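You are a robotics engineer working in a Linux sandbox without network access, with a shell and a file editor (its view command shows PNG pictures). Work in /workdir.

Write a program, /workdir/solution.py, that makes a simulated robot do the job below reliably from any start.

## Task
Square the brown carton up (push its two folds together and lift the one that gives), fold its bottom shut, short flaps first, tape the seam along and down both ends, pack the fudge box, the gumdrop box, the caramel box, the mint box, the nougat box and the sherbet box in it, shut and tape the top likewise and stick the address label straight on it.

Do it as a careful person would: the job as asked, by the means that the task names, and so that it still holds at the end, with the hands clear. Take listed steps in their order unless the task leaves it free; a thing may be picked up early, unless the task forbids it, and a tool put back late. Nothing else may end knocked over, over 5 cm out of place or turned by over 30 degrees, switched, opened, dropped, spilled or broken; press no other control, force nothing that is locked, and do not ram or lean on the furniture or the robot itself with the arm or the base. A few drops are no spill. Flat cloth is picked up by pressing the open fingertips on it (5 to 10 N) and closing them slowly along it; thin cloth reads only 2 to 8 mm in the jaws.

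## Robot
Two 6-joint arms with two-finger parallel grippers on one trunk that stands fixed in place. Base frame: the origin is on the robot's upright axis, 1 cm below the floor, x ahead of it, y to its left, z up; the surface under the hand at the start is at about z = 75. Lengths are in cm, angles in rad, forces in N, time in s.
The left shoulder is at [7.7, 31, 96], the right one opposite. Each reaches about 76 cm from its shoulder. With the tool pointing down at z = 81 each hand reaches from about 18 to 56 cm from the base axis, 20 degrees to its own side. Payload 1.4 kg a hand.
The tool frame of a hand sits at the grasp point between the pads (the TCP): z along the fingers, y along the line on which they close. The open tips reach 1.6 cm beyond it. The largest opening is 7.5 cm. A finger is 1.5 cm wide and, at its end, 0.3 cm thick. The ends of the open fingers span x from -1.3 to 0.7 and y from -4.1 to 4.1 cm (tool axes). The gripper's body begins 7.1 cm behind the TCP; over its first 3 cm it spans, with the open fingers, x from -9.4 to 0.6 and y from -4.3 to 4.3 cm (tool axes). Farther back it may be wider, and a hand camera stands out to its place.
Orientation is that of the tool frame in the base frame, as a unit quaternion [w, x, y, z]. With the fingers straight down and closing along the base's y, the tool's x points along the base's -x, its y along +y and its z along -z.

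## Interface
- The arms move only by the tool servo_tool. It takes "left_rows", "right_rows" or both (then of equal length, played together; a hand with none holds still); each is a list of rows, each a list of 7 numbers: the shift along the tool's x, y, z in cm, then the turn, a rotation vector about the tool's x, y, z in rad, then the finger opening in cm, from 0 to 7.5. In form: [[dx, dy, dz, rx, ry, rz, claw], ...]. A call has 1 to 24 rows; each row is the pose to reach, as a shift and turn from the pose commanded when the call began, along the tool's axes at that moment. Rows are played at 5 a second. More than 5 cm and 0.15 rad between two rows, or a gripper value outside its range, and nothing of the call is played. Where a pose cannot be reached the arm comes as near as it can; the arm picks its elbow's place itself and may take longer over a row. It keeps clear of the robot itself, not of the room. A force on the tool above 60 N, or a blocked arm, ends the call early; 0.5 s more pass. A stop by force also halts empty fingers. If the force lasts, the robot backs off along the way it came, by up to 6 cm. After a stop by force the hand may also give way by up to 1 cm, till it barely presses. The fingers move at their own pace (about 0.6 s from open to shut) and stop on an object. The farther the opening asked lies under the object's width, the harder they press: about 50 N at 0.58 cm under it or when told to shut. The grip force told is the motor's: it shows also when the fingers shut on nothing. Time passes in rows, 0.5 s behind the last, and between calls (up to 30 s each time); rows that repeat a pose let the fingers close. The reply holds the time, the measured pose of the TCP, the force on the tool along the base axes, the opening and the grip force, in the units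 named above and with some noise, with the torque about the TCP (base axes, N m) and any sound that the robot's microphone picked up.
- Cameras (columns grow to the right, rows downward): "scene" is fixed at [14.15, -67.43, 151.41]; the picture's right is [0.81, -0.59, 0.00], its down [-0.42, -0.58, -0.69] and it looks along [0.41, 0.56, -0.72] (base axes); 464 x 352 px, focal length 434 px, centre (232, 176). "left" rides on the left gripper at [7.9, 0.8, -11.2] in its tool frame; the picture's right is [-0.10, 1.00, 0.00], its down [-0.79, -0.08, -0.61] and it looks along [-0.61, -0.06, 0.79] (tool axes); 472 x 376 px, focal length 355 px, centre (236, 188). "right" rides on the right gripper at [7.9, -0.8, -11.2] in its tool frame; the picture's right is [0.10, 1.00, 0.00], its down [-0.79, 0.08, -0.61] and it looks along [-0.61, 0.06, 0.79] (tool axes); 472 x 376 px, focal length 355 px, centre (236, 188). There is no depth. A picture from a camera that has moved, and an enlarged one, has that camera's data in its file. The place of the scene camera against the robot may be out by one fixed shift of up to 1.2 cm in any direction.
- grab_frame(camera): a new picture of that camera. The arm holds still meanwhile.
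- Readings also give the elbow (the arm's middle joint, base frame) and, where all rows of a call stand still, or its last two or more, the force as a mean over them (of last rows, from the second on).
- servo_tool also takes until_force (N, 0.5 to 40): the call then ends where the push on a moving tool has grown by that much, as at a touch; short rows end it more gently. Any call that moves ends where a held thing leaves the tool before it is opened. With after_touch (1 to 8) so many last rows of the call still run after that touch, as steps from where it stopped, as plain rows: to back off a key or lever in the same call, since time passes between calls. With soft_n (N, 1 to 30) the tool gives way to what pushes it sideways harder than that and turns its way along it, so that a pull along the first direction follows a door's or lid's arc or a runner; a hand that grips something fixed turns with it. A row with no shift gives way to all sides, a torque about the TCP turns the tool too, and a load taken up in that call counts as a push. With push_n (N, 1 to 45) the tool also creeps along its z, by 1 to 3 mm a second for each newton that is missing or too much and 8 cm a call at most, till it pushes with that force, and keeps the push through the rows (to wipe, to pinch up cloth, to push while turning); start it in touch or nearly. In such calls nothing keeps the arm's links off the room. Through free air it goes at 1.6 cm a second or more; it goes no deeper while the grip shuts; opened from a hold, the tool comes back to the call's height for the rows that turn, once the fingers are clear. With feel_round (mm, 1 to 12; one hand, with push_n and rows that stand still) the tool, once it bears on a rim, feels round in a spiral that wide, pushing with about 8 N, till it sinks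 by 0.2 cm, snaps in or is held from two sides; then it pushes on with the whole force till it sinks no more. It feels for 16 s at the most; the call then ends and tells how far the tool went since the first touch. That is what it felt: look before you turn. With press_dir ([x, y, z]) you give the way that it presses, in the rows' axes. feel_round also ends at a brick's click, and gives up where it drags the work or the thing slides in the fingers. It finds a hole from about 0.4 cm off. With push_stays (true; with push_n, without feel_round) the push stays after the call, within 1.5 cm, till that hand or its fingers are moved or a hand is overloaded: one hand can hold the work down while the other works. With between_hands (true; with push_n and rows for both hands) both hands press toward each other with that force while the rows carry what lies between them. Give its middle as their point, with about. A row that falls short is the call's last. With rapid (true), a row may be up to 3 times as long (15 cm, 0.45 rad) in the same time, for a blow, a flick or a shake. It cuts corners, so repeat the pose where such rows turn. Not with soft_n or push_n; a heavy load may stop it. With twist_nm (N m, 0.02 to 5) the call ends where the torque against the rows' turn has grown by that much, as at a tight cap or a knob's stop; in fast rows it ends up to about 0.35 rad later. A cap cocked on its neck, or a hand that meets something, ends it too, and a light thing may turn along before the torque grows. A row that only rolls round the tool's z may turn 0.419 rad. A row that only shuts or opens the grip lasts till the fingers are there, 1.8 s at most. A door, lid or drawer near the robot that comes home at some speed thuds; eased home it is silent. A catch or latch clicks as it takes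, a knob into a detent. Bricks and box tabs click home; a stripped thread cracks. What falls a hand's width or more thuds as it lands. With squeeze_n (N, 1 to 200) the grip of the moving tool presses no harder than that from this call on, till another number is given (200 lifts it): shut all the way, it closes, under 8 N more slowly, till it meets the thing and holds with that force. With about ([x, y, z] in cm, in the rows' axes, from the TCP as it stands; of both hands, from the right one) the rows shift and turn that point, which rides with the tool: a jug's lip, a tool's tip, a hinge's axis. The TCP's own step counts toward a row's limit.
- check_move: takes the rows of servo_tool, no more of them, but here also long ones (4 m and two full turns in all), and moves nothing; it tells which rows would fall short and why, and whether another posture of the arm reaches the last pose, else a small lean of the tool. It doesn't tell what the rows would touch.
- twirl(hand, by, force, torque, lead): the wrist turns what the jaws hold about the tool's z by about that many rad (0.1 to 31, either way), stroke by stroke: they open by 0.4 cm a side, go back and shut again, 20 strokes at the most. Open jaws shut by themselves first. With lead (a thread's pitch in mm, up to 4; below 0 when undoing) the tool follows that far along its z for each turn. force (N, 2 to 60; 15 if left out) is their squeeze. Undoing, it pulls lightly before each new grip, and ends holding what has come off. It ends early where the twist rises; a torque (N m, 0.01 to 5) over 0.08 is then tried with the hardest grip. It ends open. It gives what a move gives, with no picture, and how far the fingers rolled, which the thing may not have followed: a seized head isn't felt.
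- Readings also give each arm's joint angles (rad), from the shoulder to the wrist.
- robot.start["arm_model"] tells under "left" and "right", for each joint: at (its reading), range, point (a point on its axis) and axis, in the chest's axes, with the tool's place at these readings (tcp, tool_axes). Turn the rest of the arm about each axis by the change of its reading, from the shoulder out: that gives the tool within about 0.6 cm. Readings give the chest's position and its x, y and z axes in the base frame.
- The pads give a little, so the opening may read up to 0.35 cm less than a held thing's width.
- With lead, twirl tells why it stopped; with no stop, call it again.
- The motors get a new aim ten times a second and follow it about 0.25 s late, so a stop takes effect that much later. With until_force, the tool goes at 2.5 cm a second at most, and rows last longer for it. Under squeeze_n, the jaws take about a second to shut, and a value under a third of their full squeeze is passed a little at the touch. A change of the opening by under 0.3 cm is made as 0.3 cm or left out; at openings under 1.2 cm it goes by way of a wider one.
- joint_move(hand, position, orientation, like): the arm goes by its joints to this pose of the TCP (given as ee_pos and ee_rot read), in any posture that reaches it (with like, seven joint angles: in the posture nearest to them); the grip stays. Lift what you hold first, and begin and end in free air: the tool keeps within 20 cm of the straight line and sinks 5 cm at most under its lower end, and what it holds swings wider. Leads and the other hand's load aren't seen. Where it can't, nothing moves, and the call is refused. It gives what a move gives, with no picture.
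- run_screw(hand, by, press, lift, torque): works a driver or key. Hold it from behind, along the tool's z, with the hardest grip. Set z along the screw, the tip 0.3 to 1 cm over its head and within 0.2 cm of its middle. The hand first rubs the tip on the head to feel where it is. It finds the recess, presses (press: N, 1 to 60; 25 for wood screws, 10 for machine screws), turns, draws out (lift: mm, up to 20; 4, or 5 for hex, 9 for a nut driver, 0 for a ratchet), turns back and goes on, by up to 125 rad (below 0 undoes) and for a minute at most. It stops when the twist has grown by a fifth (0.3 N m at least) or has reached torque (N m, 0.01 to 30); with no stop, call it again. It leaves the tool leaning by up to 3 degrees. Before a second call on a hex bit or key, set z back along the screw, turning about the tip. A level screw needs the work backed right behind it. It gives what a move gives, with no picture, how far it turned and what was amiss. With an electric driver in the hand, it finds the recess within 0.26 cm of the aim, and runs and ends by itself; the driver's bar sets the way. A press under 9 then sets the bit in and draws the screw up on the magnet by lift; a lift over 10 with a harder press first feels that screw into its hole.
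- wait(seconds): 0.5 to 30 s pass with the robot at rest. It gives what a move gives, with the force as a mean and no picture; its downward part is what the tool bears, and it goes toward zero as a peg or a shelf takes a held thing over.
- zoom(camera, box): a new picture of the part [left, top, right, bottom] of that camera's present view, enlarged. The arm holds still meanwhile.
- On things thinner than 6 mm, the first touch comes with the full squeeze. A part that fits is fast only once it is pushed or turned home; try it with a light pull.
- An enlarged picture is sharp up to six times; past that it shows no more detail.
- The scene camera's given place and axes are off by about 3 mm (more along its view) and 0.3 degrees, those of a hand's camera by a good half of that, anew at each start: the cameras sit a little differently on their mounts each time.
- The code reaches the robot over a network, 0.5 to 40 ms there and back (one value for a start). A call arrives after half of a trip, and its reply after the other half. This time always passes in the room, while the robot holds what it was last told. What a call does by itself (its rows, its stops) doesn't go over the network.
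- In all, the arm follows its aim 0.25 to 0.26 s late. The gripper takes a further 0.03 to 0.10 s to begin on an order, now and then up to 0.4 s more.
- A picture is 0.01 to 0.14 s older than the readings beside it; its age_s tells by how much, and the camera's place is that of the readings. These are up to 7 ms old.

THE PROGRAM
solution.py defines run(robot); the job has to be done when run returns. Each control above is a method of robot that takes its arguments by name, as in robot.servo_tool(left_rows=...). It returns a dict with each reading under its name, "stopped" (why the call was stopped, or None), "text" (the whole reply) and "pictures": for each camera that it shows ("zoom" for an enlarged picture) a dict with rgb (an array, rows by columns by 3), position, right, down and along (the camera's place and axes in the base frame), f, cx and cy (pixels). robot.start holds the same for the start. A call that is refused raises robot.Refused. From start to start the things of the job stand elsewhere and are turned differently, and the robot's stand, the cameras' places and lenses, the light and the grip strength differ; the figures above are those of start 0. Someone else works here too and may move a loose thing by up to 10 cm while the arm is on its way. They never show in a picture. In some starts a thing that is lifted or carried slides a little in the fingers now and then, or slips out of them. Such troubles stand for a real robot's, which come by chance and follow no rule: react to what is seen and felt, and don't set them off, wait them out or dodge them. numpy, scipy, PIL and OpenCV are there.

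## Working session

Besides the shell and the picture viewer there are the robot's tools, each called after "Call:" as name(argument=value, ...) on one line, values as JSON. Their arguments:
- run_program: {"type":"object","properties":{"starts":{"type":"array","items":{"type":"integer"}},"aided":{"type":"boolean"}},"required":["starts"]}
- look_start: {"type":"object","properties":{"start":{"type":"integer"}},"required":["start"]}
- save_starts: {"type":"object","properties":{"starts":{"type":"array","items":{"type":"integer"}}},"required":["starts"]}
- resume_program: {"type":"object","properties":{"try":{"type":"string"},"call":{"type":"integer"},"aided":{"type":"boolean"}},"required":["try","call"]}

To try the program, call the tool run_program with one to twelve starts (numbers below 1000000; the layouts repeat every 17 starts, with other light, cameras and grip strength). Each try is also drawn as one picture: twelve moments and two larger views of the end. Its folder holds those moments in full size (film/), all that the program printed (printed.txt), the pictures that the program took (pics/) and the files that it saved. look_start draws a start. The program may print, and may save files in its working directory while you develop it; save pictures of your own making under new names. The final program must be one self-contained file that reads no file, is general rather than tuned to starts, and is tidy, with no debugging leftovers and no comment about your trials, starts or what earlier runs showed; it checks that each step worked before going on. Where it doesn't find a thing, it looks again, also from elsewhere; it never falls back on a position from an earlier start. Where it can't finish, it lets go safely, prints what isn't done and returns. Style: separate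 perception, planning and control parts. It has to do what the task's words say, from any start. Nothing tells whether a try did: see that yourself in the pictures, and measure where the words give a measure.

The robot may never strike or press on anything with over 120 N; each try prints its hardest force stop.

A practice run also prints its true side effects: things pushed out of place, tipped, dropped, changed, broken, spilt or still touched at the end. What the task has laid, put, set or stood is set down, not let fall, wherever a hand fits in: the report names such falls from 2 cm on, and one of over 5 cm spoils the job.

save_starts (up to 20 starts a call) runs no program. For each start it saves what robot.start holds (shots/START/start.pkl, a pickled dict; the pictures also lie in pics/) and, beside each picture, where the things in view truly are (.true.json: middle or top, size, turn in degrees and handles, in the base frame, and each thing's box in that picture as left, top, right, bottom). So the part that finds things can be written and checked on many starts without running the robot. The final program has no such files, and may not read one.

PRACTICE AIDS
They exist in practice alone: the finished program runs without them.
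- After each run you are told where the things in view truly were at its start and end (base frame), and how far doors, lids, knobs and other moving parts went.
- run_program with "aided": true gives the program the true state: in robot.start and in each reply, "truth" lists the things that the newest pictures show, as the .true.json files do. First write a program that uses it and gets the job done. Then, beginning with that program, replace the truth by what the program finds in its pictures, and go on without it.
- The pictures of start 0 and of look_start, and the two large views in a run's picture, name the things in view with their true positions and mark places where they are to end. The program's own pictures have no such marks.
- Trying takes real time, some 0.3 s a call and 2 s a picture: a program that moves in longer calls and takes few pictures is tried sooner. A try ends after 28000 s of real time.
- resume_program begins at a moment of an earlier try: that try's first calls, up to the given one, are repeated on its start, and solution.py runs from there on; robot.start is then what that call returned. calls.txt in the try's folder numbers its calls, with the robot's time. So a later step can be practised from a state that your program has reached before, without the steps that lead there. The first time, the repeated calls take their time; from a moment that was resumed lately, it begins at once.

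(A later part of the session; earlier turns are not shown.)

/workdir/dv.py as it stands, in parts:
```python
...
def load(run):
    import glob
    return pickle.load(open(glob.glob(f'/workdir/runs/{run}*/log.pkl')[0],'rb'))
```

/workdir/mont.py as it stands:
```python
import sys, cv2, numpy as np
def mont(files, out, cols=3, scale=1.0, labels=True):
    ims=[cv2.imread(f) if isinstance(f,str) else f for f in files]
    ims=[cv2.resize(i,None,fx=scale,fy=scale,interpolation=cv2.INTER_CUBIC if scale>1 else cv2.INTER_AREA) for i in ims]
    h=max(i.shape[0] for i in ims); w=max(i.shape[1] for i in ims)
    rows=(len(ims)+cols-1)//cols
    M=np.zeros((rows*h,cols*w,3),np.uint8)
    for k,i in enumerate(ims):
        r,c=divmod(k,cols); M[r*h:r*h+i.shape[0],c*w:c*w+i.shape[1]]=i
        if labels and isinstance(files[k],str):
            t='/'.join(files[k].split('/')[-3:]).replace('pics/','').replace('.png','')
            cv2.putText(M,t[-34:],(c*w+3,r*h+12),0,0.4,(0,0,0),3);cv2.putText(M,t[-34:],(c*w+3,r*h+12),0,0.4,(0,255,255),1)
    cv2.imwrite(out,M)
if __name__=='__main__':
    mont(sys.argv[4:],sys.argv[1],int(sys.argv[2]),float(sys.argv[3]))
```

```bash
cd /workdir; cat exp/lib.py
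```

```text
import numpy as np, cv2, pickle, json
from scipy.spatial.transform import Rotation as Rot
np.set_printoptions(precision=2, suppress=True, linewidth=160)
UP=np.array([0,0,1.])
def unit(v):
    v=np.asarray(v,float); return v/np.linalg.norm(v)
def rot(axis,a): return Rot.from_rotvec(unit(axis)*a).as_matrix()
def rx(a): return rot([1,0,0],a)
def ry(a): return rot([0,1,0],a)
def rz(a): return rot([0,0,1],a)
def pose(p,R=None):
    T=np.eye(4); T[:3,3]=p
    if R is not None: T[:3,:3]=R
    return T
def inv(T): return pose(-T[:3,:3].T@T[:3,3],T[:3,:3].T)
def app(T,p): return np.asarray(p,float)@T[:3,:3].T+T[:3,3]
def rotvec(R): return Rot.from_matrix(R).as_rotvec()
def frame(z,x=None,y=None):
    z=unit(z)
    if x is not None:
        x=unit(np.asarray(x,float)-z*(z@x)); y=np.cross(z,x)
    else:
        y=unit(np.asarray(y,float)-z*(z@y)); x=np.cross(y,z)
    return np.c_[x,y,z]
def down(yaw=0.,pitch=0.,side=0.,roll=0.): return rz(yaw)@ry(np.pi-pitch)@rx(side)@rz(roll)
def blend(A,B,t): return pose(A[:3,3]+t*(B[:3,3]-A[:3,3]),A[:3,:3]@Rot.from_rotvec(t*rotvec(A[:3,:3].T@B[:3,:3])).as_matrix())
def shifted(T,d):
    T=T.copy(); T[:3,3]+=d; return T
D=np.radians
LIM=np.array([[-2.58,2.58],[-1.535,2.059],[0.035,3.054],[-1.535,1.535],[-1.535,1.535],[-2.059,2.059]])
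TOOL=np.array([4.4,0,16.62])
def fk(side,q):
    b=np.array([6,30. if side=='left' else -30.,96.]); Z=rz(q[0])
    p2=b+Z@[2,0,0]; p3=p2+Z@ry(q[1])@[0,0,26.4]; p4=p3+Z@ry(q[1]+q[2]-.24)@[0,0,25.22]
    R=Z@ry(q[1]+q[2]+q[3]); w=p4+R@[0,0,7.4]; R=R@rx(q[4])@rz(q[5])
    return pose(w+R@TOOL,R),[p2,p3,p4,w]
def ik(side,T):
    b=np.array([6,30. if side=='left' else -30.,96.]); w=app(T,-TOOL)-b
    yaw=np.arctan2(w[1],w[0]); R=rz(-yaw)@T[:3,:3]
    s=-np.arcsin(np.clip(R[1,2],-1,1)); th=np.arctan2(R[0,2],R[2,2])%(2*np.pi); r=np.arctan2(R[1,0],R[1,1])
    x=np.hypot(w[0],w[1])-2-7.4*np.sin(th); z=w[2]-7.4*np.cos(th); d=np.hypot(x,z)
    c=(d*d-26.4**2-25.22**2)/(2*26.4*25.22); e=np.arccos(np.clip(c,-1,1))
    q2=np.arctan2(x,z)-np.arctan2(25.22*np.sin(e),26.4+25.22*np.cos(e))
    q=np.array([yaw,q2,e+.24,th-q2-e-.24,s,r])
    m=min((q-LIM[:,0]).min(),(LIM[:,1]-q).min(),(51.62-d)/10)
    return q,m
def canon(side,j):
    s=-1 if side=='left' else 1
    return np.array([s*j[0],j[1],j[3],j[4],s*(j[5]-np.pi/2),s*j[6]])
def uncanon(side,q):
    s=-1 if side=='left' else 1
    return [s*q[0],q[1],0.,q[2],q[3],s*q[4]+np.pi/2,s*q[5]]
def proj(c,P):
    d=np.asarray(P,float)-c['position']; z=d@c['along']
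    return np.stack([c['cx']+c['f']*(d@c['right'])/z,c['cy']+c['f']*(d@c['down'])/z],-1)
def ray(c,uv):
    uv=np.asarray(uv,float)
    return c['along']+(uv[...,:1]-c['cx'])/c['f']*c['right']+(uv[...,1:]-c['cy'])/c['f']*c['down']
def onplane(c,uv,z):
    r=ray(c,uv); return c['position']+r*((z-c['position'][2])/r[...,2:])
SIDES=('left','right')
class Rig:
    def __init__(s,robot,state=None):
        s.robot=robot; s.r=dict(robot.start); s.n=0; s.log=[]; s.truth={}; s.take(robot.start)
        s.cmd={h:s.meas(h) for h in SIDES}; s.grip={h:7.5 for h in SIDES}; s.mem={}
        if state:
            S=pickle.load(open(state,'rb')); s.cmd,s.grip,s.n,s.mem=S['cmd'],S['grip'],S['n'],S['mem']; s.truth={**S['truth'],**s.truth}
    def mark(s,name):
        pickle.dump(dict(cmd=s.cmd,grip=s.grip,n=s.n,mem=s.mem,truth=s.truth),open(f'{name}.pkl','wb')); print('MARK',name,'call',s.n)
    def take(s,r):
        s.r.update(r); s.fresh={t['name']:t for t in r.get('truth',[])}; s.truth.update(s.fresh)
    def call(s,name,**k):
        s.n+=1; r=getattr(s.robot,name)(**k); s.take(r); return r
    def meas(s,h):
        w,x,y,z=s.r[h+'_ee_rot']; return pose(s.r[h+'_ee_pos'],Rot.from_quat([x,y,z,w]).as_matrix())
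    def force(s,h): return np.array(s.r[h+'_contact_force'])
    def q(s,h): return canon(h,s.r[h+'_joint angles'])
    def pic(s,cam,box=None):
        r=s.call('grab_frame',camera=cam) if box is None else s.call('zoom',camera=cam,box=[int(v) for v in box])
        p=r['pictures'][cam if box is None else 'zoom']
        s.log.append(dict(n=s.n,cam=cam,pic=p,q={h:s.q(h) for h in SIDES},T={h:s.meas(h) for h in SIDES},truth=s.fresh)); return p
    def look(s,P,size=30):
        c=s.robot.start['pictures']['scene'] if 'scene' not in s.mem else s.mem['scene']
        s.mem['scene']=c
        u=proj(c,P); k=c['f']*size/2/((np.array(P)-c['position'])@c['along'])
        u=np.clip(u,[min(k,232),min(k*.76,176)],[max(464-k,232),max(352-k*.76,176)])
        return s.pic('scene',[max(0,u[0]-k),max(0,u[1]-k*.76),min(464,u[0]+k),min(352,u[1]+k*.76)])
    def jm(s,h,T):
        x,y,z,w=Rot.from_matrix(T[:3,:3]).as_quat(); q,m=ik(h,T)
        if m<0: print('jm: margin',h,m,q)
        r=s.call('joint_move',hand=h,position=T[:3,3].tolist(),orientation=[w,x,y,z],like=[float(v) for v in uncanon(h,q)]); s.cmd[h]=T.copy(); return r
    def move(s,left=None,right=None,gl=None,gr=None,step=3.,turn=.13,hold=0,**opt):
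        goal={h:(g if isinstance(g,list) else [g]) for h,g in (('left',left),('right',right)) if g is not None}
        for h,g in (('left',gl),('right',gr)):
            if g is not None:
                s.grip[h]=g; goal.setdefault(h,[s.cmd[h]]*max([len(v) for v in goal.values()]+[1]))
        path={h:[] for h in goal}; at={h:s.cmd[h] for h in goal}
        for i in range(len(next(iter(goal.values())))):
            n=max(max(np.linalg.norm(goal[h][i][:3,3]-at[h][:3,3])/step,np.linalg.norm(rotvec(at[h][:3,:3].T@goal[h][i][:3,:3]))/turn) for h in goal)
            n=max(1,int(np.ceil(n-1e-6)))
            for h in goal:
                path[h]+=[blend(at[h],goal[h][i],(k+1)/n) for k in range(n)]; at[h]=goal[h][i]
        for h in goal:
            path[h]+=[path[h][-1]]*hold
            m=[ik(h,T) for T in path[h]]; w=min(m,key=lambda a:a[1])
            if w[1]<0: print('move: margin',h,round(w[1],2),w[0])
        N=len(path[h]); size=int(np.ceil(N/np.ceil(N/24)))
        for a in range(0,N,size):
            rows={}
            for h in goal:
                rel=[inv(s.cmd[h])@T for T in path[h][a:a+size]]
                rows[h+'_rows']=[[*map(float,T[:3,3]),*map(float,rotvec(T[:3,:3])),float(s.grip[h])] for T in rel]
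            r=s.call('servo_tool',**rows,**opt)
            for h in goal: s.cmd[h]=path[h][a:a+size][-1]
            if r['stopped']:
                print('STOP',s.n,r['stopped'])
                for h in goal: s.cmd[h]=s.meas(h)
                break
        return r
    def show(s,h,tag=''):
        s.log.append(dict(n=s.n,h=h,cmd=s.cmd[h].copy(),qm=s.q(h),F=s.force(h),M=np.array(s.r[h+'_wrist_torque'])))
        M=s.meas(h); C=s.cmd[h]
        print(f'  {tag} {h[0]} lag',(M[:3,3]-C[:3,3]).round(1),np.degrees(rotvec(M[:3,:3]@C[:3,:3].T)).round(0),'F',s.force(h).round(0),'M',np.array(s.r[h+'_wrist_torque']),s.r[h+'_finger_gap'])
    def extra(s):
        return [l for l in s.r['text'].split('\n') if not l.startswith(('left_','right_','clock','chest','left joints allow','right joints allow')) and 'times; it has' not in l and l.strip() and l!='taken'] or ''
    def settle(s,h,T,n=2):
        for _ in range(n):
            M=s.meas(h); s.move(**{h:pose(s.cmd[h][:3,3]+T[:3,3]-M[:3,3],T[:3,:3]@M[:3,:3].T@s.cmd[h][:3,:3])})
    def carton(s,tag=''):
        t=s.truth.get('brown carton',{})
        print('   carton',tag,t.get('centre'),t.get('yaw'),t.get('tilt'),'' if 'brown carton' in s.fresh else '(old)',' '.join(f"{''.join(w[0:2] for w in n.split()[2:])}={t['now']:.0f}" for n,t in sorted(s.fresh.items()) if 'now' in t))
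    def dump(s): pickle.dump(s.log,open('log.pkl','wb'))
def camtool(h):
    s=1 if h=='right' else -1
    A=unit([-.61,.06*s,.79]); Rr=unit([.1*s,1,0]); return pose([7.9,-.8*s,-11.2],np.c_[Rr,np.cross(A,Rr),A])
HAND=np.array([[0,-4,1.6],[0,4,1.6],[-9.4,-5,-7.1],[-9.4,5,-7.1],[.6,5,-7.1],[.6,-5,-7.1],[9.5,0,-10]])
def eye(h,target,dist,az,el,floor=83):
    al=-np.array([np.cos(el)*np.cos(az),np.cos(el)*np.sin(az),np.sin(el)]); C=camtool(h)
    best=(-9,None)
    for r in np.arange(0,360,10):
        T=pose(np.array(target)-al*dist,frame(al,x=[1,0,.01])@rz(D(r)))@inv(C)@pose([0,0,0])
        T=pose(np.array(target)-al*dist,frame(al,x=[1,0,.01])@rz(D(r))@rx(D(-12)))@inv(C)
        m=ik(h,T)[1]
        if app(T,HAND)[:,2].min()>floor and m>best[0]: best=(m,T)
    return best
def zoomat(g,h,P,half=70):
    C=g.meas(h)@camtool(h); p=app(inv(C),P); u=np.array([236,188])+354.6*p[:2]/p[2]
    u=np.clip(u,[half,half*.8],[472-half,376-half*.8])
    return g.pic(h,[u[0]-half,u[1]-half*.8,u[0]+half,u[1]+half*.8])

KP=np.array([80,80,80,10,10,10.])
def jac(h,q):
    T=fk(h,q)[0]; J=np.zeros((6,6))
    for i in range(6):
        d=np.zeros(6); d[i]=1e-5; U=fk(h,q+d)[0]; J[:3,i]=(U[:3,3]-T[:3,3])/1e-3; J[3:,i]=rotvec(U[:3,:3]@T[:3,:3].T)/1e-5
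    return J
def press(h,T,F,at=(0,0,1.6)):
    """command that makes the hand, held at T, push with F"""
    q=ik(h,T)[0]; F=np.asarray(F,float); w=np.r_[F,np.cross(T[:3,:3]@at,F)/100]
    return fk(h,q+jac(h,q).T@w/KP)[0]
ROLLER=np.array([29.45,-3.3,0])
def ggrasp(rev,p,gx=9.5,gz=-.8):
    z=np.array([np.sin(p),0,-np.cos(p)]); x=np.array([np.cos(p),0,np.sin(p)])*(1 if rev else -1)
    return pose([gx,0,gz],frame(z,x=x))
def gunpose(P,t,gam):
    x=-t*np.cos(gam)+UP*np.sin(gam); y=t*np.sin(gam)+UP*np.cos(gam)
    R=np.c_[x,y,np.cross(x,y)]; return pose(P-R@ROLLER,R)
def guntruth(g):
    t=g.truth['red tape gun']; return pose(t['centre'],rz(D(t['yaw'])))@pose([-15.35,-1.69,0])
def gunshow(g,tag=''):
    t=g.truth['red tape gun']; print('   gun',tag,t['centre'],t['yaw'],t['tilt'],t['handles'],'' if 'red tape gun' in g.fresh else '(old)')

GCOM=np.array([18.5,1.,0])
def loaded(h,T,loads):
    """command that holds the hand at T while it exerts the forces [(F, tool point)]"""
    q=ik(h,T)[0]; w=sum(np.r_[F,np.cross(T[:3,:3]@at,F)/100] for F,at in loads)
    return fk(h,q+jac(h,q).T@w/KP)[0]
def guncmd(Wg,G,F=(0,0,0),w=4.3):
    Gi=inv(G); return loaded('right',Wg@G,[(w*UP,app(Gi,GCOM)),(np.array(F,float),app(Gi,ROLLER))])

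HANDBALLS=np.array([[-4.4,0,-14.5,3.3],[-4.4,0,-11.5,3.3],[-7,2.6,-8.8,2.6],[-7,-2.6,-8.8,2.6],[-1.8,2.6,-8.8,2.6],[-1.8,-2.6,-8.8,2.6],
  [1.5,0,-12.5,1.],[3.5,0,-12.3,1.],[5.5,0,-12,1.],[8.3,0,-11.7,2.]])
FINGERBALLS=np.array([[-.3,.3,1.0,.7],[-.5,.5,-.3,1.],[-1,.8,-2,1.5],[-1.7,1,-4,2.],[-4.5,1,-5.3,2.]])
def balls(h,q,gap=0):
    T,(p2,p3,p4,w)=fk(h,q); t=np.linspace(0,1,6)[:,None]
    arm=np.r_[p2+t*(p3-p2),p3+t[1:]*(p4-p3),[w,w+rz(q[0])@ry(q[1]+q[2]+q[3])@[-6.5,0,0]]]
    F=FINGERBALLS+[0,gap/2,0,0]; H=np.r_[HANDBALLS,F,F*[1,-1,1,1]]
    return np.r_[np.c_[arm,np.full(len(arm),3.8)],np.c_[app(T,H[:,:3]),H[:,3]]]
def gap2(A,B): return (np.linalg.norm(A[:,None,:3]-B[None,:,:3],axis=2)-A[:,None,3]-B[None,:,3]).min()
def gapbox(A,T,half):
    d=np.abs(app(inv(T),A[:,:3]))-half
    return np.linalg.norm(np.maximum(d,0),axis=1)+np.minimum(d.max(1),0)-A[:,3]

TIP=np.array([-.3,0,1.6])
def attip(p,R): return pose(p,R)@pose(-TIP)
def cradle(h,al,th,half=12.3):
    """hand pose in the frame (ex,ef,up) of the carton's middle"""
    sg=1 if h=='right' else -1; d=np.array([0,np.sin(th),np.cos(th)]); e=np.array([sg,0,0.])
    return attip(e*half,frame(-e*np.cos(al)+d*np.sin(al),x=-d))

WALLS={'front':(0,8.65),'back':(0,-8.65),'left':(-12.2,0),'right':(12.2,0)}
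def ktruth(g):
    """true carton frame: x to the right wall, z from bottom to top, y to the front wall"""
    A,B=[],[]; F=g.fresh
    for w,(x,y) in WALLS.items():
        t=F.get('brown carton' if w=='front' else f'brown carton {w} wall')
        if t: A.append([x,y,0]); B.append(t['centre'])
        for e,s in (('bottom',-1),('top',1)):
            t=F.get(f'brown carton {w} {e} flap')
            if t:
                p=np.array([x,y,s*(4.7 if x else 5.07)]); ax=np.cross([0,0,s],-unit([x,y,0]))
                A+=[p,p+8*ax]; B+=[t['pivot'],np.array(t['pivot'])+8*np.array(t['axis'])]
    A,B=np.array(A,float),np.array(B,float)
    if len(A)<4: print('ktruth: few parts'); return g.mem['K']
    R=Rot.align_vectors(B-B.mean(0),A-A.mean(0))[0].as_matrix(); K=pose(B.mean(0)-R@A.mean(0),R); g.mem['K']=K
    g.mem['Kerr']=np.abs(app(K,A)-B).max(); return K
def kshow(g,tag=''):
    K=ktruth(g); R=K[:3,:3]
    print(tag,'K',K[:3,3].round(1),'yaw %.0f roll %.0f slant %.0f e%.1f'%(np.degrees(np.arctan2(R[1,0],R[0,0])),np.degrees(np.arctan2(R[2,1],R[2,2])),np.degrees(np.arcsin(R[2,0])),g.mem['Kerr']),
      ' '.join(f"{n.split()[2][0]}{n.split()[3][0]}={t['now']:.0f}" for n,t in sorted(g.fresh.items()) if 'now' in t and (abs(t['now'])>1.5) and not('wall' in n and abs(t['now']-90)<1.5)),g.extra())
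    return K
_c=Rot.random(30000,random_state=1).as_matrix()
def aim(h,tips,z,x,need=.12,wz=3.):
    """orientation nearest to frame(z,x) that reaches all tips"""
    R0=frame(z,x=x); cost=wz*np.arccos(np.clip(_c[:,:,2]@R0[:,2],-1,1))+np.arccos(np.clip(_c[:,:,0]@R0[:,0],-1,1))
    for R in [R0,*_c[np.argsort(cost)[:3000]]]:
        if all(ik(h,attip(p,R))[1]>need for p in tips):
            if R is not R0: print('aim',h,'dz %.0f dx %.0f'%tuple(np.degrees(np.arccos([R[:,2]@R0[:,2],R[:,0]@R0[:,0]]))))
            return R
    raise ValueError('no aim')

def _r(a,i,j):
    R=np.zeros(a.shape+(3,3)); R[...,:,:]=np.eye(3); c,s=np.cos(a),np.sin(a); R[...,i,i]=c; R[...,j,j]=c; R[...,i,j]=-s; R[...,j,i]=s; return R
def vfk(h,Q):
    Q=np.asarray(Q,float); b=np.array([6,30. if h=='left' else -30.,96.]); Z=_r(Q[...,0],0,1); Y=lambda a:Z@_r(a,2,0)
    p2=b+2*Z[...,0]; p3=p2+26.4*Y(Q[...,1])[...,2]; p4=p3+25.22*Y(Q[...,1]+Q[...,2]-.24)[...,2]
    L=Y(Q[...,1]+Q[...,2]+Q[...,3]); w=p4+7.4*L[...,2]; R=L@_r(Q[...,4],1,2)@_r(Q[...,5],0,1)
    return w+R@TOOL,R,(p2,p3,p4,w,w-6.5*L[...,0])
def vballs(h,Q,gap=7.5,load=None):
    p,R,(p2,p3,p4,w,m)=vfk(h,Q); t=np.linspace(0,1,6)
    arm=np.stack([p2+k*(p3-p2) for k in t]+[p3+k*(p4-p3) for k in t[1:]]+[w,m],-2)
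    F=FINGERBALLS+[0,gap/2,0,0]; H=np.r_[HANDBALLS,F,F*[1,-1,1,1]]
    if load is not None: H=np.r_[H,load]
    return np.concatenate([arm,p[...,None,:]+np.einsum('...ij,bj->...bi',R,H[:,:3])],-2),np.r_[np.full(13,3.8),H[:,3]]
def clearance(P,r,boxes,zt,other=None):
    d=P[...,2]-zt
    for T,half in boxes:
        e=np.abs(app(inv(T),P))-half; d=np.minimum(d,np.linalg.norm(np.maximum(e,0),axis=-1)+np.minimum(e.max(-1),0))
    if other is not None: d=np.minimum(d,(np.linalg.norm(P[...,None,:]-other[0],axis=-1)-other[1]).min(-1)-1.5)
    return (d-r).min(-1)
def route(h,q0,q1,free,want=3.):
    def line(a,b): return np.linspace(a,b,int(np.abs(b-a).max()/.05)+2)
    e0,e1=free(q0[None])[0],free(q1[None])[0]; p0,p1=vfk(h,q0)[0],vfk(h,q1)[0]
    def slack(Q):
        p=vfk(h,Q)[0]
        need=np.minimum(want,np.minimum(e0-.3+.25*np.linalg.norm(p-p0,axis=1),e1-.3+.25*np.linalg.norm(p-p1,axis=1)))
        return (free(Q)-need).min()
    best=(slack(line(q0,q1)),[q0,q1]); rng=np.random.default_rng(0)
    for k in range(400):
        if best[0]>=0: break
        s=.15+k/400; n=1+k%2
        ts=[rng.uniform(.2,.8)] if n==1 else [rng.uniform(0,.3),rng.uniform(.7,1)]
        lift=rng.uniform(0,1.5*s)*np.array([0,-.6,-.5,.3,0,0])
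        via=[np.clip(q0+t*(q1-q0)+lift+rng.normal(0,.4*s,6),LIM[:,0]+.1,LIM[:,1]-.1) for t in ts]
        for v in via: v[2]=max(v[2],.5)
        W=[q0,*via,q1]; v=slack(np.concatenate([line(a,b) for a,b in zip(W,W[1:])]))
        if v>best[0]: best=(v,W)
    if best[0]<0: print('route: slack',h,round(best[0],1))
    W=best[1]; return np.concatenate([line(a,b)[1:] for a,b in zip(W,W[1:])])
def goto(g,h,T,boxes,zt,load=None,step=4.):
    o='left' if h=='right' else 'right'; other=vballs(o,g.q(o),g.grip[o],g.mem.get('load_'+o))
    q1,m=ik(h,T)
    if m<0: print('goto: margin',h,m,q1)
    Q=route(h,ik(h,g.cmd[h])[0],q1,lambda Q:clearance(*vballs(h,Q,g.grip[h],load),boxes,zt,other))
    p,R,_=vfk(h,Q); path=[]; last=g.cmd[h]; prev=None
    for a,b in zip(p,R):
        U=pose(a,b)
        if prev is not None and (np.linalg.norm(a-last[:3,3])>step or np.linalg.norm(rotvec(last[:3,:3].T@b))>.14): path.append(prev); last=prev
        prev=U
    return g.move(**{h:path+[T]},step=4.9,turn=.148)
def things(g):
    return [(pose(t['centre'],rz(D(t['yaw']))),np.array(t['size'])/2) for n,t in g.truth.items() if n.endswith(' box') or n in('label feeder','red tape gun') and not t['tilt']]
TUBE=np.array([12.4,8.8,13.7])
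def work(K,zt):
    x=unit(K[:3,0]*[1,1,0]); x=x if x[1]<0 else -x
    return np.array([*K[:2,3],zt]),x,np.cross(UP,x)
SG={'left':-1,'right':1}
SLAB=(pose([2,0,85]),np.array([15.3,50,4]))
_things=things
def things(g): return _things(g)+[SLAB]
def flappose(hinge,inward,b,r,s,psi,sg):
    """pinch on a flap that stands up from hinge, leaning inward by b"""
    u=UP*np.cos(b)+inward*np.sin(b); n=inward*np.cos(b)-UP*np.sin(b); e=np.cross(UP,inward)
    return pose(hinge+r*u+s*e,frame(-u*np.cos(psi)+e*np.sin(psi),y=sg*n))
```

```bash
cd /workdir; cat exp/e2.py exp/e3.py exp/e7.py exp/e9.py exp/e10.py; cat mk dry.py; ls runs runs/026_start13
```

```text
def run(robot):
    g=Rig(robot)
    t=g.truth['brown carton']; zt=t['foot_top_z'][0]; a=D(t['yaw']); ex=np.array([np.cos(a),np.sin(a),0]); ef=np.cross(UP,ex)
    c=np.array([*t['centre'][:2],zt]); A=c-12*ex; H=c+12*ex; yaw=a+np.pi/2
    def tip(p,lean,pitch=D(15)):  # lean>0: tip points toward +ex
        R=rot(ef,-lean)@down(yaw,pitch); return pose(p,R)@pose([0.3,0,-1.6])
    g.move(gl=0,gr=0)
    g.jm('left',tip(A-2*ex+6*UP,D(10))); g.jm('right',tip(H+19.5*ex+6*UP,D(15)))
    g.move(left=tip(A-2*ex-.8*UP,D(10)),right=tip(H+19.5*ex-.5*UP,D(15)),step=1.5)
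    def st(th,F,leanA=10,leanB=15,low=0.5,Fz=0):
        B=H+(17*np.cos(D(th))+.6)*ex+(17*np.sin(D(th))-low)*UP; d=unit(B-A)
        g.move(left=press('left',tip(A-.3*ex-.6*UP,D(leanA)),F*d[0]*0+F*ex-2*UP),right=press('right',tip(B,D(leanB)),-F*d-Fz*UP),step=1.5)
        print(th,F,'L',g.meas('left')[:3,3],g.force('left'),'R',g.meas('right')[:3,3],g.force('right'),end=''); g.carton()
        return g.truth['brown carton left wall']['now']
    st(0,4)
    for th,F in [(0,8),(8,8),(15,10),(15,13),(15,16),(15,19),(15,22),(15,25)]:
        if st(th,F)>5: break
    st(25,6)
    g.mark('m1'); g.look(c+8*ex+5*UP,60)
    for th in range(40,91,10): st(th,3,max(10,th-40)*.8,15+(th-20)*.1,low=1+(th-20)/35)
    g.look(c+8*ex+5*UP,60)
    g.mark('m2')
    g.move(left=shifted(g.cmd['left'],[0,6,6])); g.jm('left',pose([30,35,98],down())); g.carton('left off')
    for th in range(100,171,10):
        B=H+(17*np.cos(D(th))+.6)*ex+(17*np.sin(D(th))-2)*UP
        g.move(right=tip(B,D(22)),step=1.5); g.show('right',th); g.carton()
    g.look(c+8*ex+5*UP,60)
    g.dump()
def run(robot):
    g=Rig(robot,'/workdir/runs/010_start13/m2.pkl')
    zt=73.1; a=D(-96); ex=np.array([np.cos(a),np.sin(a),0]); ef=np.cross(UP,ex)
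    c=np.array([40.5,-4.,zt]); A=c-12*ex; H=c+12*ex; yaw=a+np.pi/2
    def tip(p,lean,pitch=D(15)):  # lean>0: tip points toward +ex
        R=rot(ef,-lean)@down(yaw,pitch); return pose(p,R)@pose([0.3,0,-1.6])
    g.move(left=shifted(g.cmd['left'],[0,6,6])); g.jm('left',pose([30,35,98],down())); g.pic('scene')
    B=lambda th,up=0:tip(H+(17*np.cos(D(th))+.6)*ex+(17*np.sin(D(th))-2+up)*UP,D(22))
    top=lambda th,up=0:tip(H+(17*np.cos(D(th))-2.5)*ex+(17*np.sin(D(th))+.6+up)*UP,D(10))
    g.move(right=[B(t) for t in range(100,141,10)],step=1.5)
    for w in (5,25,0.5):
        g.call('wait',seconds=w); g.carton('135')
        g.move(right=[B(t,1) for t in range(130,89,-10)]+[B(80,4)],step=1.5)
        g.call('wait',seconds=2); g.carton(f'free after {w}')
        if w==.5: break
        th=g.truth['brown carton right wall']['now']
        g.move(right=[top(th,4),top(th,-1)],step=1.5)
        g.move(right=[top(t,-1) for t in np.linspace(th,137,8)],step=1.5)
    g.mark('m3')
    # flap: back bottom flap
    th=D(g.truth['brown carton right wall']['now']); c=np.array(g.truth['brown carton']['centre']); K=c+17*np.cos(th)*ex+(17*np.sin(th)+.15)*UP-5.05*ef
    g.jm('left',tip(K+5*ef-5*ex+4*UP,0,D(25))); g.move(left=tip(K+5*ef-5*ex-.8*UP,0,D(25)),step=1); g.show('left'); g.carton()
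    F=lambda b,r=5.5:tip(K+4*ex+r*(-np.cos(D(b))*ef-np.sin(D(b))*UP)+.5*(np.cos(D(b))*UP-np.sin(D(b))*ef),D(-10),D(min(60,b*.5)))
    g.move(right=F(-40),step=2)
    for mx in (45,90,135):
        g.move(right=[F(b) for b in range(-10,mx+1,15)]+[F(mx)],step=1.5); g.show('right',mx); g.carton(); g.look(c+8*UP,50)
        g.move(right=[F(b) for b in range(mx,-31,-15)],step=1.5); g.call('wait',seconds=1); g.carton('released')
    g.dump()
def run(robot):
    g=Rig(robot,'/workdir/runs/015_start13/m4.pkl')
    zt=73.1; a=D(-96); ex=np.array([np.cos(a),np.sin(a),0]); ef=np.cross(UP,ex); yaw=a+np.pi/2
    c=np.array([40.5,-3.5,zt]); G=ggrasp(1,D(15),10)
    def tip(p,lean,pitch=D(15)):
        R=rot(ef,-lean)@down(yaw,pitch); return pose(p,R)@pose([0.3,0,-1.6])
    def gun(): return g.meas('right')@inv(G)
    def rep(tag):
        P=app(gun(),ROLLER)-c; R=gun()[:3,:3]
        print(tag,'roller',np.array([P@ex,P@ef,P[2]]).round(1),'tilt %.1f gam %.1f'%(np.degrees(R[2,2]),np.degrees(np.arctan2(R[2,0],R[2,1]))),'F',g.force('right').round(0),g.force('left').round(0),g.extra(),g.truth['brown carton right wall']['now'])
    W=lambda s,z,F=0,gam=-90,drag=0: guncmd(gunpose(c+s*ex+z*UP,-ex,D(gam)),G,-F*UP-drag*ex)
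    g.jm('left',tip(c-17*ex+18*UP,D(35))); g.move(left=tip(c-13*ex+15*UP,D(35)))
    g.pic('scene')
    g.move(right=[W(10,22)]); rep('above')
    g.move(right=W(10,18.9),step=1); rep('touch')
    g.move(right=W(10,18.9,3),step=1); g.move(right=W(8,18.9,3),step=1); rep('lean')
    s=8
    for F in (8,14):
        g.move(right=W(s,18.9,F),step=1); rep(F); s-=5
        g.move(right=W(s,18.9,F),step=1); rep(F); g.look(c+s*ex+19*UP,30)
    print([k for k in g.fresh if 'carton' not in k and 'box' not in k])
    g.mark('m5')
    g.move(right=W(s,23),step=1); rep('up'); g.look(c+19*UP,40)
    g.dump()
def run(robot):
    g=Rig(robot,'/workdir/runs/013_start13/m1.pkl')
    zt=73.1; a=D(-96); ex=np.array([np.cos(a),np.sin(a),0]); ef=np.cross(UP,ex); c=np.array([40.5,-3.5,zt])
    def T(f,z,b,h,s,psi,sg,r=6,dn=0):
        u=-ef*np.cos(D(b))+UP*np.sin(D(b)); n=ef*np.sin(D(b))+UP*np.cos(D(b))
        return pose(c+f*ef+z*UP+s*ex+r*u+dn*n,frame(-u*np.cos(D(psi))+ex*np.sin(D(psi)),y=sg*n))
    arc=lambda ph,dz=0:(-8.65-25.4*np.sin(D(47-ph)),25.4*np.cos(D(47-ph))+dz)
    way=[(-5.05,17.5,45),(-6,22,50),(*arc(33,1),60),(*arc(40,-.3),65),(*arc(50,-.3),70),(*arc(60),70),(*arc(75),70),(*arc(90),80),(10,17.5,85)]
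    best=max((min(ik(h,T(*w,h,s,psi,sg))[1] for w in way+[(-8.5,13,45)]),h,s,psi,sg) for h in SIDES for s in (-4,0,4) for psi in range(-50,51,10) for sg in (1,-1))
    print(best); h=best[1]; P=best[1:]
    g.move(right=shifted(g.cmd['right'],[0,0,5]))
    mv=lambda T,**k:g.move(**{h:T},**k)
    low=shifted(T(-5.05,17.5,45,*P),-3.4*UP-1.3*ef)
    goto(g,h,shifted(low,-4*ef),things(g)+[(pose(c+8.85*UP,frame(ef,x=ex)),TUBE)],zt); mv(low); g.pic('scene')
    mv(T(-5.05,17.5,45,*P,dn=2.5),step=1)
    g.move(**{h:T(-5.05,17.5,45,*P),'g'+h[0]:2},step=.7); g.move(**{'g'+h[0]:0}); kshow(g,'shut')
    for w in way[1:]:
        mv(T(*w,*P),step=.8)
        if w in way[2::3]: kshow(g,np.round(w))
    g.move(**{'g'+h[0]:4}); mv(T(*way[-1],*P,r=11.5)); g.pic('scene'); K=kshow(g,'free')
    g.mark('m1'); g.move(gl=0,gr=0)
    c,ex,ef=work(K,zt); H=18.75; box=things(g)+[(K,TUBE)]
    P=lambda h,b,r=6.5: c+SG[h]*(12.2-r*np.sin(D(b))+.15*np.cos(D(b)))*ex+(H-.35+r*np.cos(D(b))+.15*np.sin(D(b)))*UP
    R={h:aim(h,[P(h,b) for b in(-25,60,125)],-SG[h]*ex*np.cos(D(50))-UP*np.sin(D(50))+.15*ef,SG[h]*ex) for h in SIDES}
    for h in SIDES[::-1]: goto(g,h,attip(P(h,-25),R[h]),box,zt)
    for b in (0,15,35,60,90,110,125):
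        g.move(**{h:attip(P(h,b),R[h]) for h in SIDES},step=1); kshow(g,b)
    g.look(c+20*UP,60); g.call('wait',seconds=4); kshow(g,'4s')
    g.move(**{h:[attip(P(h,b),R[h]) for b in (90,60,30,0)] for h in SIDES},step=1.5); g.look(c+20*UP,60); kshow(g,'rest')
    g.mark('m2'); g.dump()
def run(robot):
    g=Rig(robot,'/workdir/runs/024_start13/m1.pkl'); zt=73.1
    g.pic('scene'); K=kshow(g); g.move(gl=4,gr=4)
    c,ex,ef=work(K,zt); H=18.75; box=things(g)+[(K,TUBE+[1,0,0])]
    for h,psi,sg in (('right',-45,1),('left',45,-1)):
        F=lambda b,r=6.8:flappose(c+SG[h]*12.2*ex+18.4*UP,-SG[h]*ex,D(b),r,0,D(psi),sg)
        mv=lambda T,**k:g.move(**{h:T},**k)
        goto(g,h,F(0)@pose([0,0,-6]),box,zt); mv(F(0)); g.move(**{'g'+h[0]:0}); kshow(g,'shut')
        for b in (10,25,45): mv(F(b),step=1,turn=.06); kshow(g,b); g.show(h)
        g.call('wait',seconds=3); kshow(g,'3s'); g.look(c+20*UP,60)
        g.move(**{'g'+h[0]:5}); kshow(g,'open'); mv([F(35)@pose([0,0,-5])]); kshow(g,'off')
        goto(g,h,pose(c+SG[h]*28*ex+24*UP,down(0,D(30))),box,zt); g.look(c+20*UP,60); K=kshow(g,'rest'); c,ex,ef=work(K,zt)
    g.mark('m2'); g.dump()
#!/bin/bash
cat /workdir/exp/lib.py "$@" > /workdir/solution.py; python3 -m py_compile /workdir/solution.py
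"""dry run of solution.py against a kinematic mock: python3 dry.py START"""
import sys,pickle,json,runpy,numpy as np,os
from scipy.spatial.transform import Rotation as Rot
os.makedirs('/workdir/tmp/dry',exist_ok=True); 
s=sys.argv[1]; st=pickle.load(open(f'/workdir/shots/{s}/start.pkl','rb'))
T={}
for c in ['scene','left','right']:
    for t in json.load(open(f'/workdir/shots/{s}/pics/000_{c}.true.json'))['things']: T[t['name']]=t
st['truth']=list(T.values())
class R:
    class Refused(Exception): pass
    start=st
    def __init__(s): s.r=dict(st)
    def __getattr__(s,n):
        def f(**k):
            r=s.r
            if n=='joint_move': r[k['hand']+'_ee_pos']=k['position']; r[k['hand']+'_ee_rot']=k['orientation']
            if n=='servo_tool':
                for h in ('left','right'):
                    if h+'_rows' in k:
                        a=np.array(k[h+'_rows']); assert len(a)<=24
                        w,x,y,z=r[h+'_ee_rot']; Q=Rot.from_quat([x,y,z,w])
                        r[h+'_ee_pos']=(np.array(r[h+'_ee_pos'])+Q.apply(a[-1,:3])).tolist(); x,y,z,w=(Q*Rot.from_rotvec(a[-1,3:6])).as_quat(); r[h+'_ee_rot']=[w,x,y,z]
            r['pictures']={**st['pictures'],'zoom':st['pictures']['scene']}
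            return dict(r)
        return f
m=runpy.run_path('/workdir/solution.py'); os.chdir('/workdir/tmp/dry'); m['run'](R())
runs:
002_start1
003_start0
004_start1
005_start1
006_start1
007_start0
008_start13
009_start13
010_start13
011_start13
012_start13
013_start13
014_start13
015_start13
016_start13
017_start13
018_start13
019_start13
020_start13
021_start13
022_start13
023_start13
024_start13
025_start13
026_start13

runs/026_start13:
calls.txt
film
film.png
log.pkl
m2.pkl
pics
printed.txt
solution.py
```

View /workdir/start0/pics/000_scene.png

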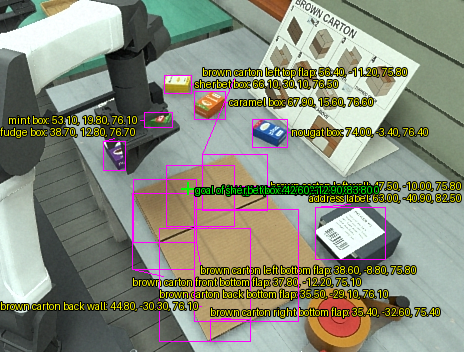

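```bash
cd /workdir; ls tmp runs/002_start1/pics runs/003_start0/pics runs/004_start1/pics; cat runs/026_start13/printed.txt | cut -c1-220; python3 - <<'E'
import json
for t in json.load(open('/workdir/shots/13/pics/000_scene.true.json'))['things']:
    print(json.dumps(t)[:420])
E
```

```text
runs/002_start1/pics:
000_left.json
000_left.png
000_right.json
000_right.png
000_scene.json
000_scene.png

runs/003_start0/pics:
000_left.json
000_left.png
000_right.json
000_right.png
000_scene.json
000_scene.png
001_zoom.json
001_zoom.png
002_zoom.json
002_zoom.png
003_zoom.json
003_zoom.png
004_zoom.json
004_zoom.png
005_zoom.json
005_zoom.png
006_zoom.json
006_zoom.png
007_zoom.json
007_zoom.png
008_zoom.json
008_zoom.png

runs/004_start1/pics:
000_left.json
000_left.png
000_right.json
000_right.png
000_scene.json
000_scene.png
003_right.json
003_right.png
005_right.json
005_right.png
008_right.json
008_right.png

tmp:
a.png
b.png
dry
k.py
lay.png
lay.py
m.png
ov.py
s1.py
s2.py
s3.py
slab.py
 K [43.6 -2.3 86.7] yaw -99 roll 180 slant 0 e0.8 bb=3 bw=99 lw=81 rw=81 
shut K [43.4 -2.3 86.7] yaw -96 roll -180 slant 0 e0.5 bb=3 bw=95 rw=85 
10 K [43.9 -1.6 87.4] yaw -95 roll -178 slant 3 e0.7 bb=3 bw=97 rb=2 rw=83 
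   r lag [0.6 0.6 1.7] [ 4. -2.  0.] F [-2. -4.  4.] M [0.73 0.53 0.27] 0.29
25 K [44.6 -0.2 88.5] yaw -93 roll -177 slant 8 e0.9 bb=2 bw=99 rb=2 rw=81 
   r lag [1.3 1.3 4. ] [10. -6. -1.] F [-1. -8. 13.] M [1.9  1.27 0.5 ] 0.43
45 K [44.9 -0.4 88.5] yaw -96 roll 180 slant 11 e1.2 bb=2 bw=102 rb=2 rw=78 
   r lag [ 1.4 -0.   5.8] [ 8. -9. -2.] F [-0. -8. 18.] M [2.39 0.99 0.57] 1.33
3s K [44.3 -2.6 87.1] yaw -102 roll 178 slant 0 e0.9 bb=-5 bw=99 rb=43 rw=81 
open K [44.5 -2.1 86.7] yaw -101 roll -179 slant 0 e1.1 bb=-3 bw=100 rb=22 rw=80 
off K [44.1 -1.9 86.7] yaw -101 roll -179 slant 0 e0.9 bb=-3 bw=98 rb=20 rw=82 
rest K [44.1 -1.9 86.7] yaw -101 roll -179 slant 0 e0.9 bb=-3 bw=98 rb=20 rw=82 
shut K [44.7 -2.7 86.7] yaw -95 roll 180 slant -0 e0.6 bb=-3 bw=96 lb=-3 lw=84 rb=20 rw=84 
10 K [44.8 -2.7 86.8] yaw -96 roll -180 slant 0 e0.6 bb=-3 bw=96 lb=5 lw=84 rb=20 rw=84 
   l lag [-0.1 -0.1  0.8] [-2. -0. -0.] F [-2.  2.  1.] M [-0.08  0.31  0.  ] 0.25
25 K [44.8 -2.8 86.9] yaw -96 roll -179 slant -0 e0.6 bb=-3 bw=96 lb=19 lw=84 rb=20 rw=84 
   l lag [-0.2 -0.3  1.2] [-3. -1. -1.] F [1. 0. 4.] M [-0.2   0.49 -0.05] 0.25
45 K [44.8 -2.8 87. ] yaw -96 roll -178 slant 0 e0.7 bb=-3 bw=96 fb=-2 lb=39 lw=84 rb=20 rw=84 
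   l lag [-0.1 -0.6  1.7] [-3. -1. -1.] F [-2.  0.  5.] M [-0.1   0.74  0.19] 0.25
3s K [44.8 -2.8 87. ] yaw -96 roll -178 slant -0 e0.7 bb=-3 bw=96 fb=-2 lb=39 lw=84 rb=20 rw=84 
open K [44.5 -3.6 86.7] yaw -95 roll 180 slant -0 e0.6 bb=-3 bw=96 lb=20 lw=84 rb=20 rw=84 
off K [44.5 -3.6 86.7] yaw -95 roll 180 slant -0 e0.6 bb=-3 bw=96 lb=20 lw=84 rb=20 rw=84 
rest K [44.5 -3.4 86.7] yaw -94 roll -180 slant 0 e0.9 lb=20 lw=84 rb=20 rw=84 
MARK m2 call 74
{"name": "brown carton", "centre": [40.6, -4.5, 73.3], "size": [24.0, 10.1, 0.4], "yaw": -95.0, "tilt": 0, "foot_top_z": [73.1, 73.4]}
{"name": "fudge box", "centre": [58.2, 24.9, 74.7], "size": [5.0, 7.7, 3.3], "yaw": 73.0, "tilt": 0, "foot_top_z": [73.1, 76.4], "box": [195, 148, 220, 165]}
{"name": "brown carton inside", "top": [36.2, -4.1, 81.9], "size": [22.8, 15.8], "yaw": -95.0}
{"name": "gumdrop box", "centre": [30.4, 27.7, 74.4], "size": [4.8, 7.5, 2.7], "yaw": 48.0, "tilt": 0, "foot_top_z": [73.1, 75.8], "box": [110, 164, 139, 182]}
{"name": "caramel box", "centre": [35.7, 16.3, 74.6], "size": [4.8, 7.2, 3.1], "yaw": -63.0, "tilt": 0, "foot_top_z": [73.1, 76.2], "box": [138, 173, 167, 196]}
{"name": "mint box", "centre": [46.1, 28.1, 74.2], "size": [4.3, 6.8, 2.1], "yaw": 93.0, "tilt": 0, "foot_top_z": [73.1, 75.2], "box": [158, 154, 182, 170]}
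{"name": "nougat box", "centre": [65.1, 12.2, 74.4], "size": [4.2, 7.7, 2.7], "yaw": 136.0, "tilt": 0, "foot_top_z": [73.1, 75.8], "box": [235, 159, 253, 178]}
{"name": "sherbet box", "centre": [58.8, -7.6, 74.5], "size": [4.6, 7.0, 2.9], "yaw": -169.0, "tilt": 0, "foot_top_z": [73.1, 76.0], "box": [245, 191, 274, 215]}
{"name": "address label", "centre": [55.5, -41.4, 80.6], "size": [7.6, 11.4, 0.0], "yaw": -95.0, "tilt": 0, "foot_top_z": [80.5, 80.7], "box": [296, 241, 358, 275]}
{"name": "brown carton left bottom flap", "centre": [32.0, -0.2, 74.0], "handles": [[28.3, -2.6, 74.0]], "moves": "turns", "axis": [-0.09, -1.0, 0.03], "pivot": [36.3, -0.6, 74.0], "now": 0.0, "shut_open": [90.0, 0.0], "box": [138, 200, 186, 237]}
{"name": "brown carton left wall", "centre": [40.9, -1.0, 74.0], "moves": "turns", "axis": [-1.0, 0.09, 0.0], "pivot": [40.2, -9.4, 74.1], "now": 2.0, "shut_open": [90.0, 0.0], "box": [167, 192, 219, 229]}
{"name": "brown carton front bottom flap", "centre": [31.3, -3.7, 73.3], "handles": [[28.1, 0.5, 73.3]], "moves": "turns", "axis": [0.09, 1.0, 0.0], "pivot": [35.6, -4.0, 73.3], "now": 0.0, "shut_open": [90.0, 0.0], "box": [137, 207, 184, 257]}
{"name": "brown carton back bottom flap", "centre": [29.8, -20.6, 74.2], "handles": [[26.0, -24.2, 74.2]], "moves": "turns", "axis": [-0.09, -1.0, 0.0], "pivot": [34.1, -21.0, 74.2], "now": 0.0, "shut_open": [90.0, 0.0], "box": [153, 230, 219, 300]}
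{"name": "brown carton left top flap", "centre": [49.9, -1.7, 74.0], "handles": [[53.4, -2.0, 74.0]], "moves": "turns", "axis": [0.09, 1.0, -0.03], "pivot": [45.6, -1.4, 74.0], "now": 0.0, "shut_open": [90.0, 0.0], "box": [198, 187, 248, 221]}
{"name": "brown carton right bottom flap", "centre": [29.9, -24.1, 73.6], "handles": [[26.7, -21.1, 73.5]], "moves": "turns", "axis": [0.09, 1.0, -0.03], "pivot": [34.2, -24.5, 73.6], "now": -0.0, "shut_open": [90.0, 0.0], "box": [183, 289, 219, 300]}
{"name": "brown carton back wall", "centre": [39.2, -21.4, 74.2], "moves": "turns", "axis": [-1.0, 0.09, 0.0], "pivot": [38.2, -33.4, 74.1], "now": 178.0, "shut_open": [90.0, 0.0], "box": [185, 221, 261, 290]}
```

```bash
cd /workdir; python3 mont.py tmp/m.png 3 1 runs/003_start0/pics/00[1-6]_zoom.png; python3 - <<'E'
from PIL import Image
print(Image.open('/workdir/tmp/m.png').size)
E
```

```text
(1392, 704)
```

View /workdir/tmp/m.png

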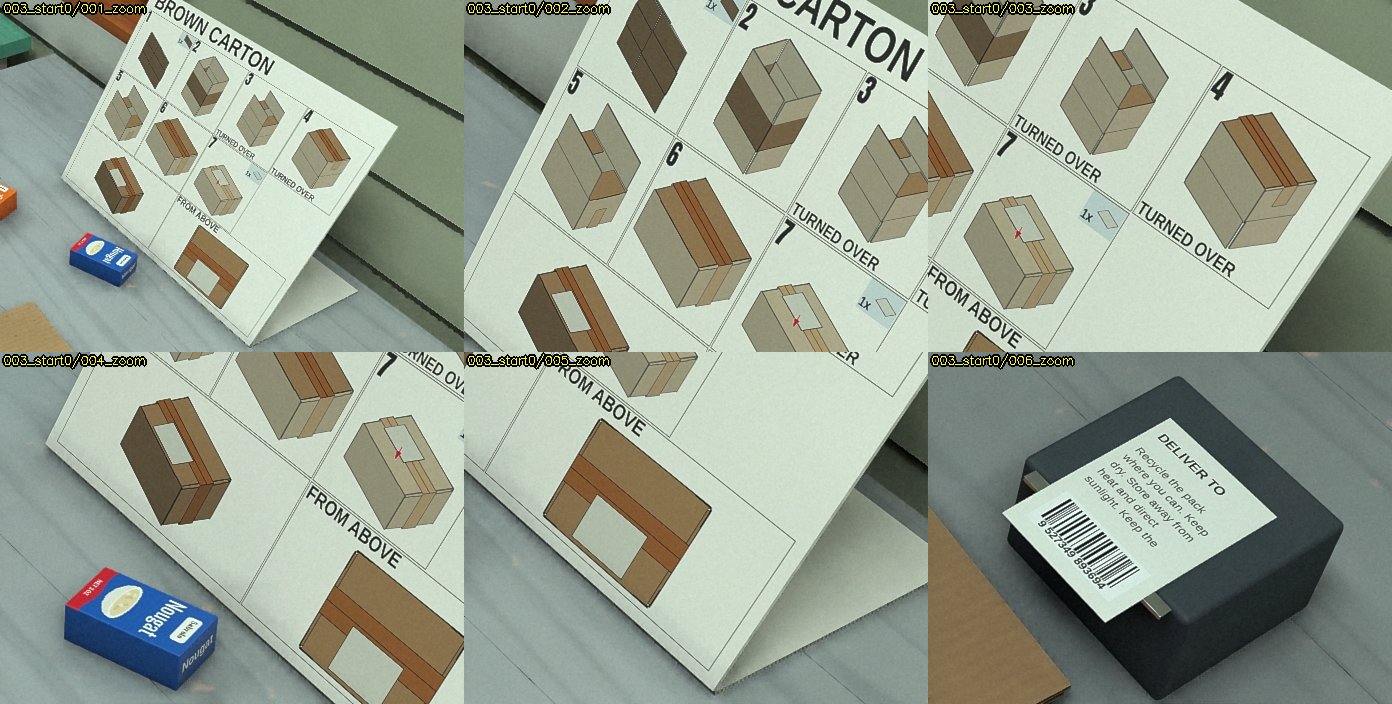

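```bash
cd /workdir; for r in 005_start1 006_start1 007_start0 016_start13 017_start13 018_start13; do echo $r; ls runs/$r/pics | grep png | tr '\n' ' '; echo; done; python3 mont.py tmp/m.png 3 1 runs/003_start0/pics/00[78]_zoom.png $(ls runs/006_start1/pics/*zoom.png | head -4) 
```

```text
005_start1
000_left.png 000_right.png 000_scene.png 003_right.png 005_right.png 008_right.png 010_right.png 012_right.png 015_right.png 017_right.png 
006_start1
000_left.png 000_right.png 000_scene.png 004_zoom.png 008_zoom.png 011_zoom.png 015_zoom.png 018_zoom.png 022_zoom.png 
007_start0
000_left.png 000_right.png 000_scene.png 
016_start13
075_zoom.png 076_scene.png 080_zoom.png 087_zoom.png 092_zoom.png 094_zoom.png 096_zoom.png 
017_start13
076_zoom.png 077_scene.png 083_zoom.png 086_zoom.png 090_zoom.png 093_zoom.png 095_zoom.png 
018_start13
076_zoom.png 079_scene.png 087_zoom.png 090_zoom.png 093_zoom.png 
```

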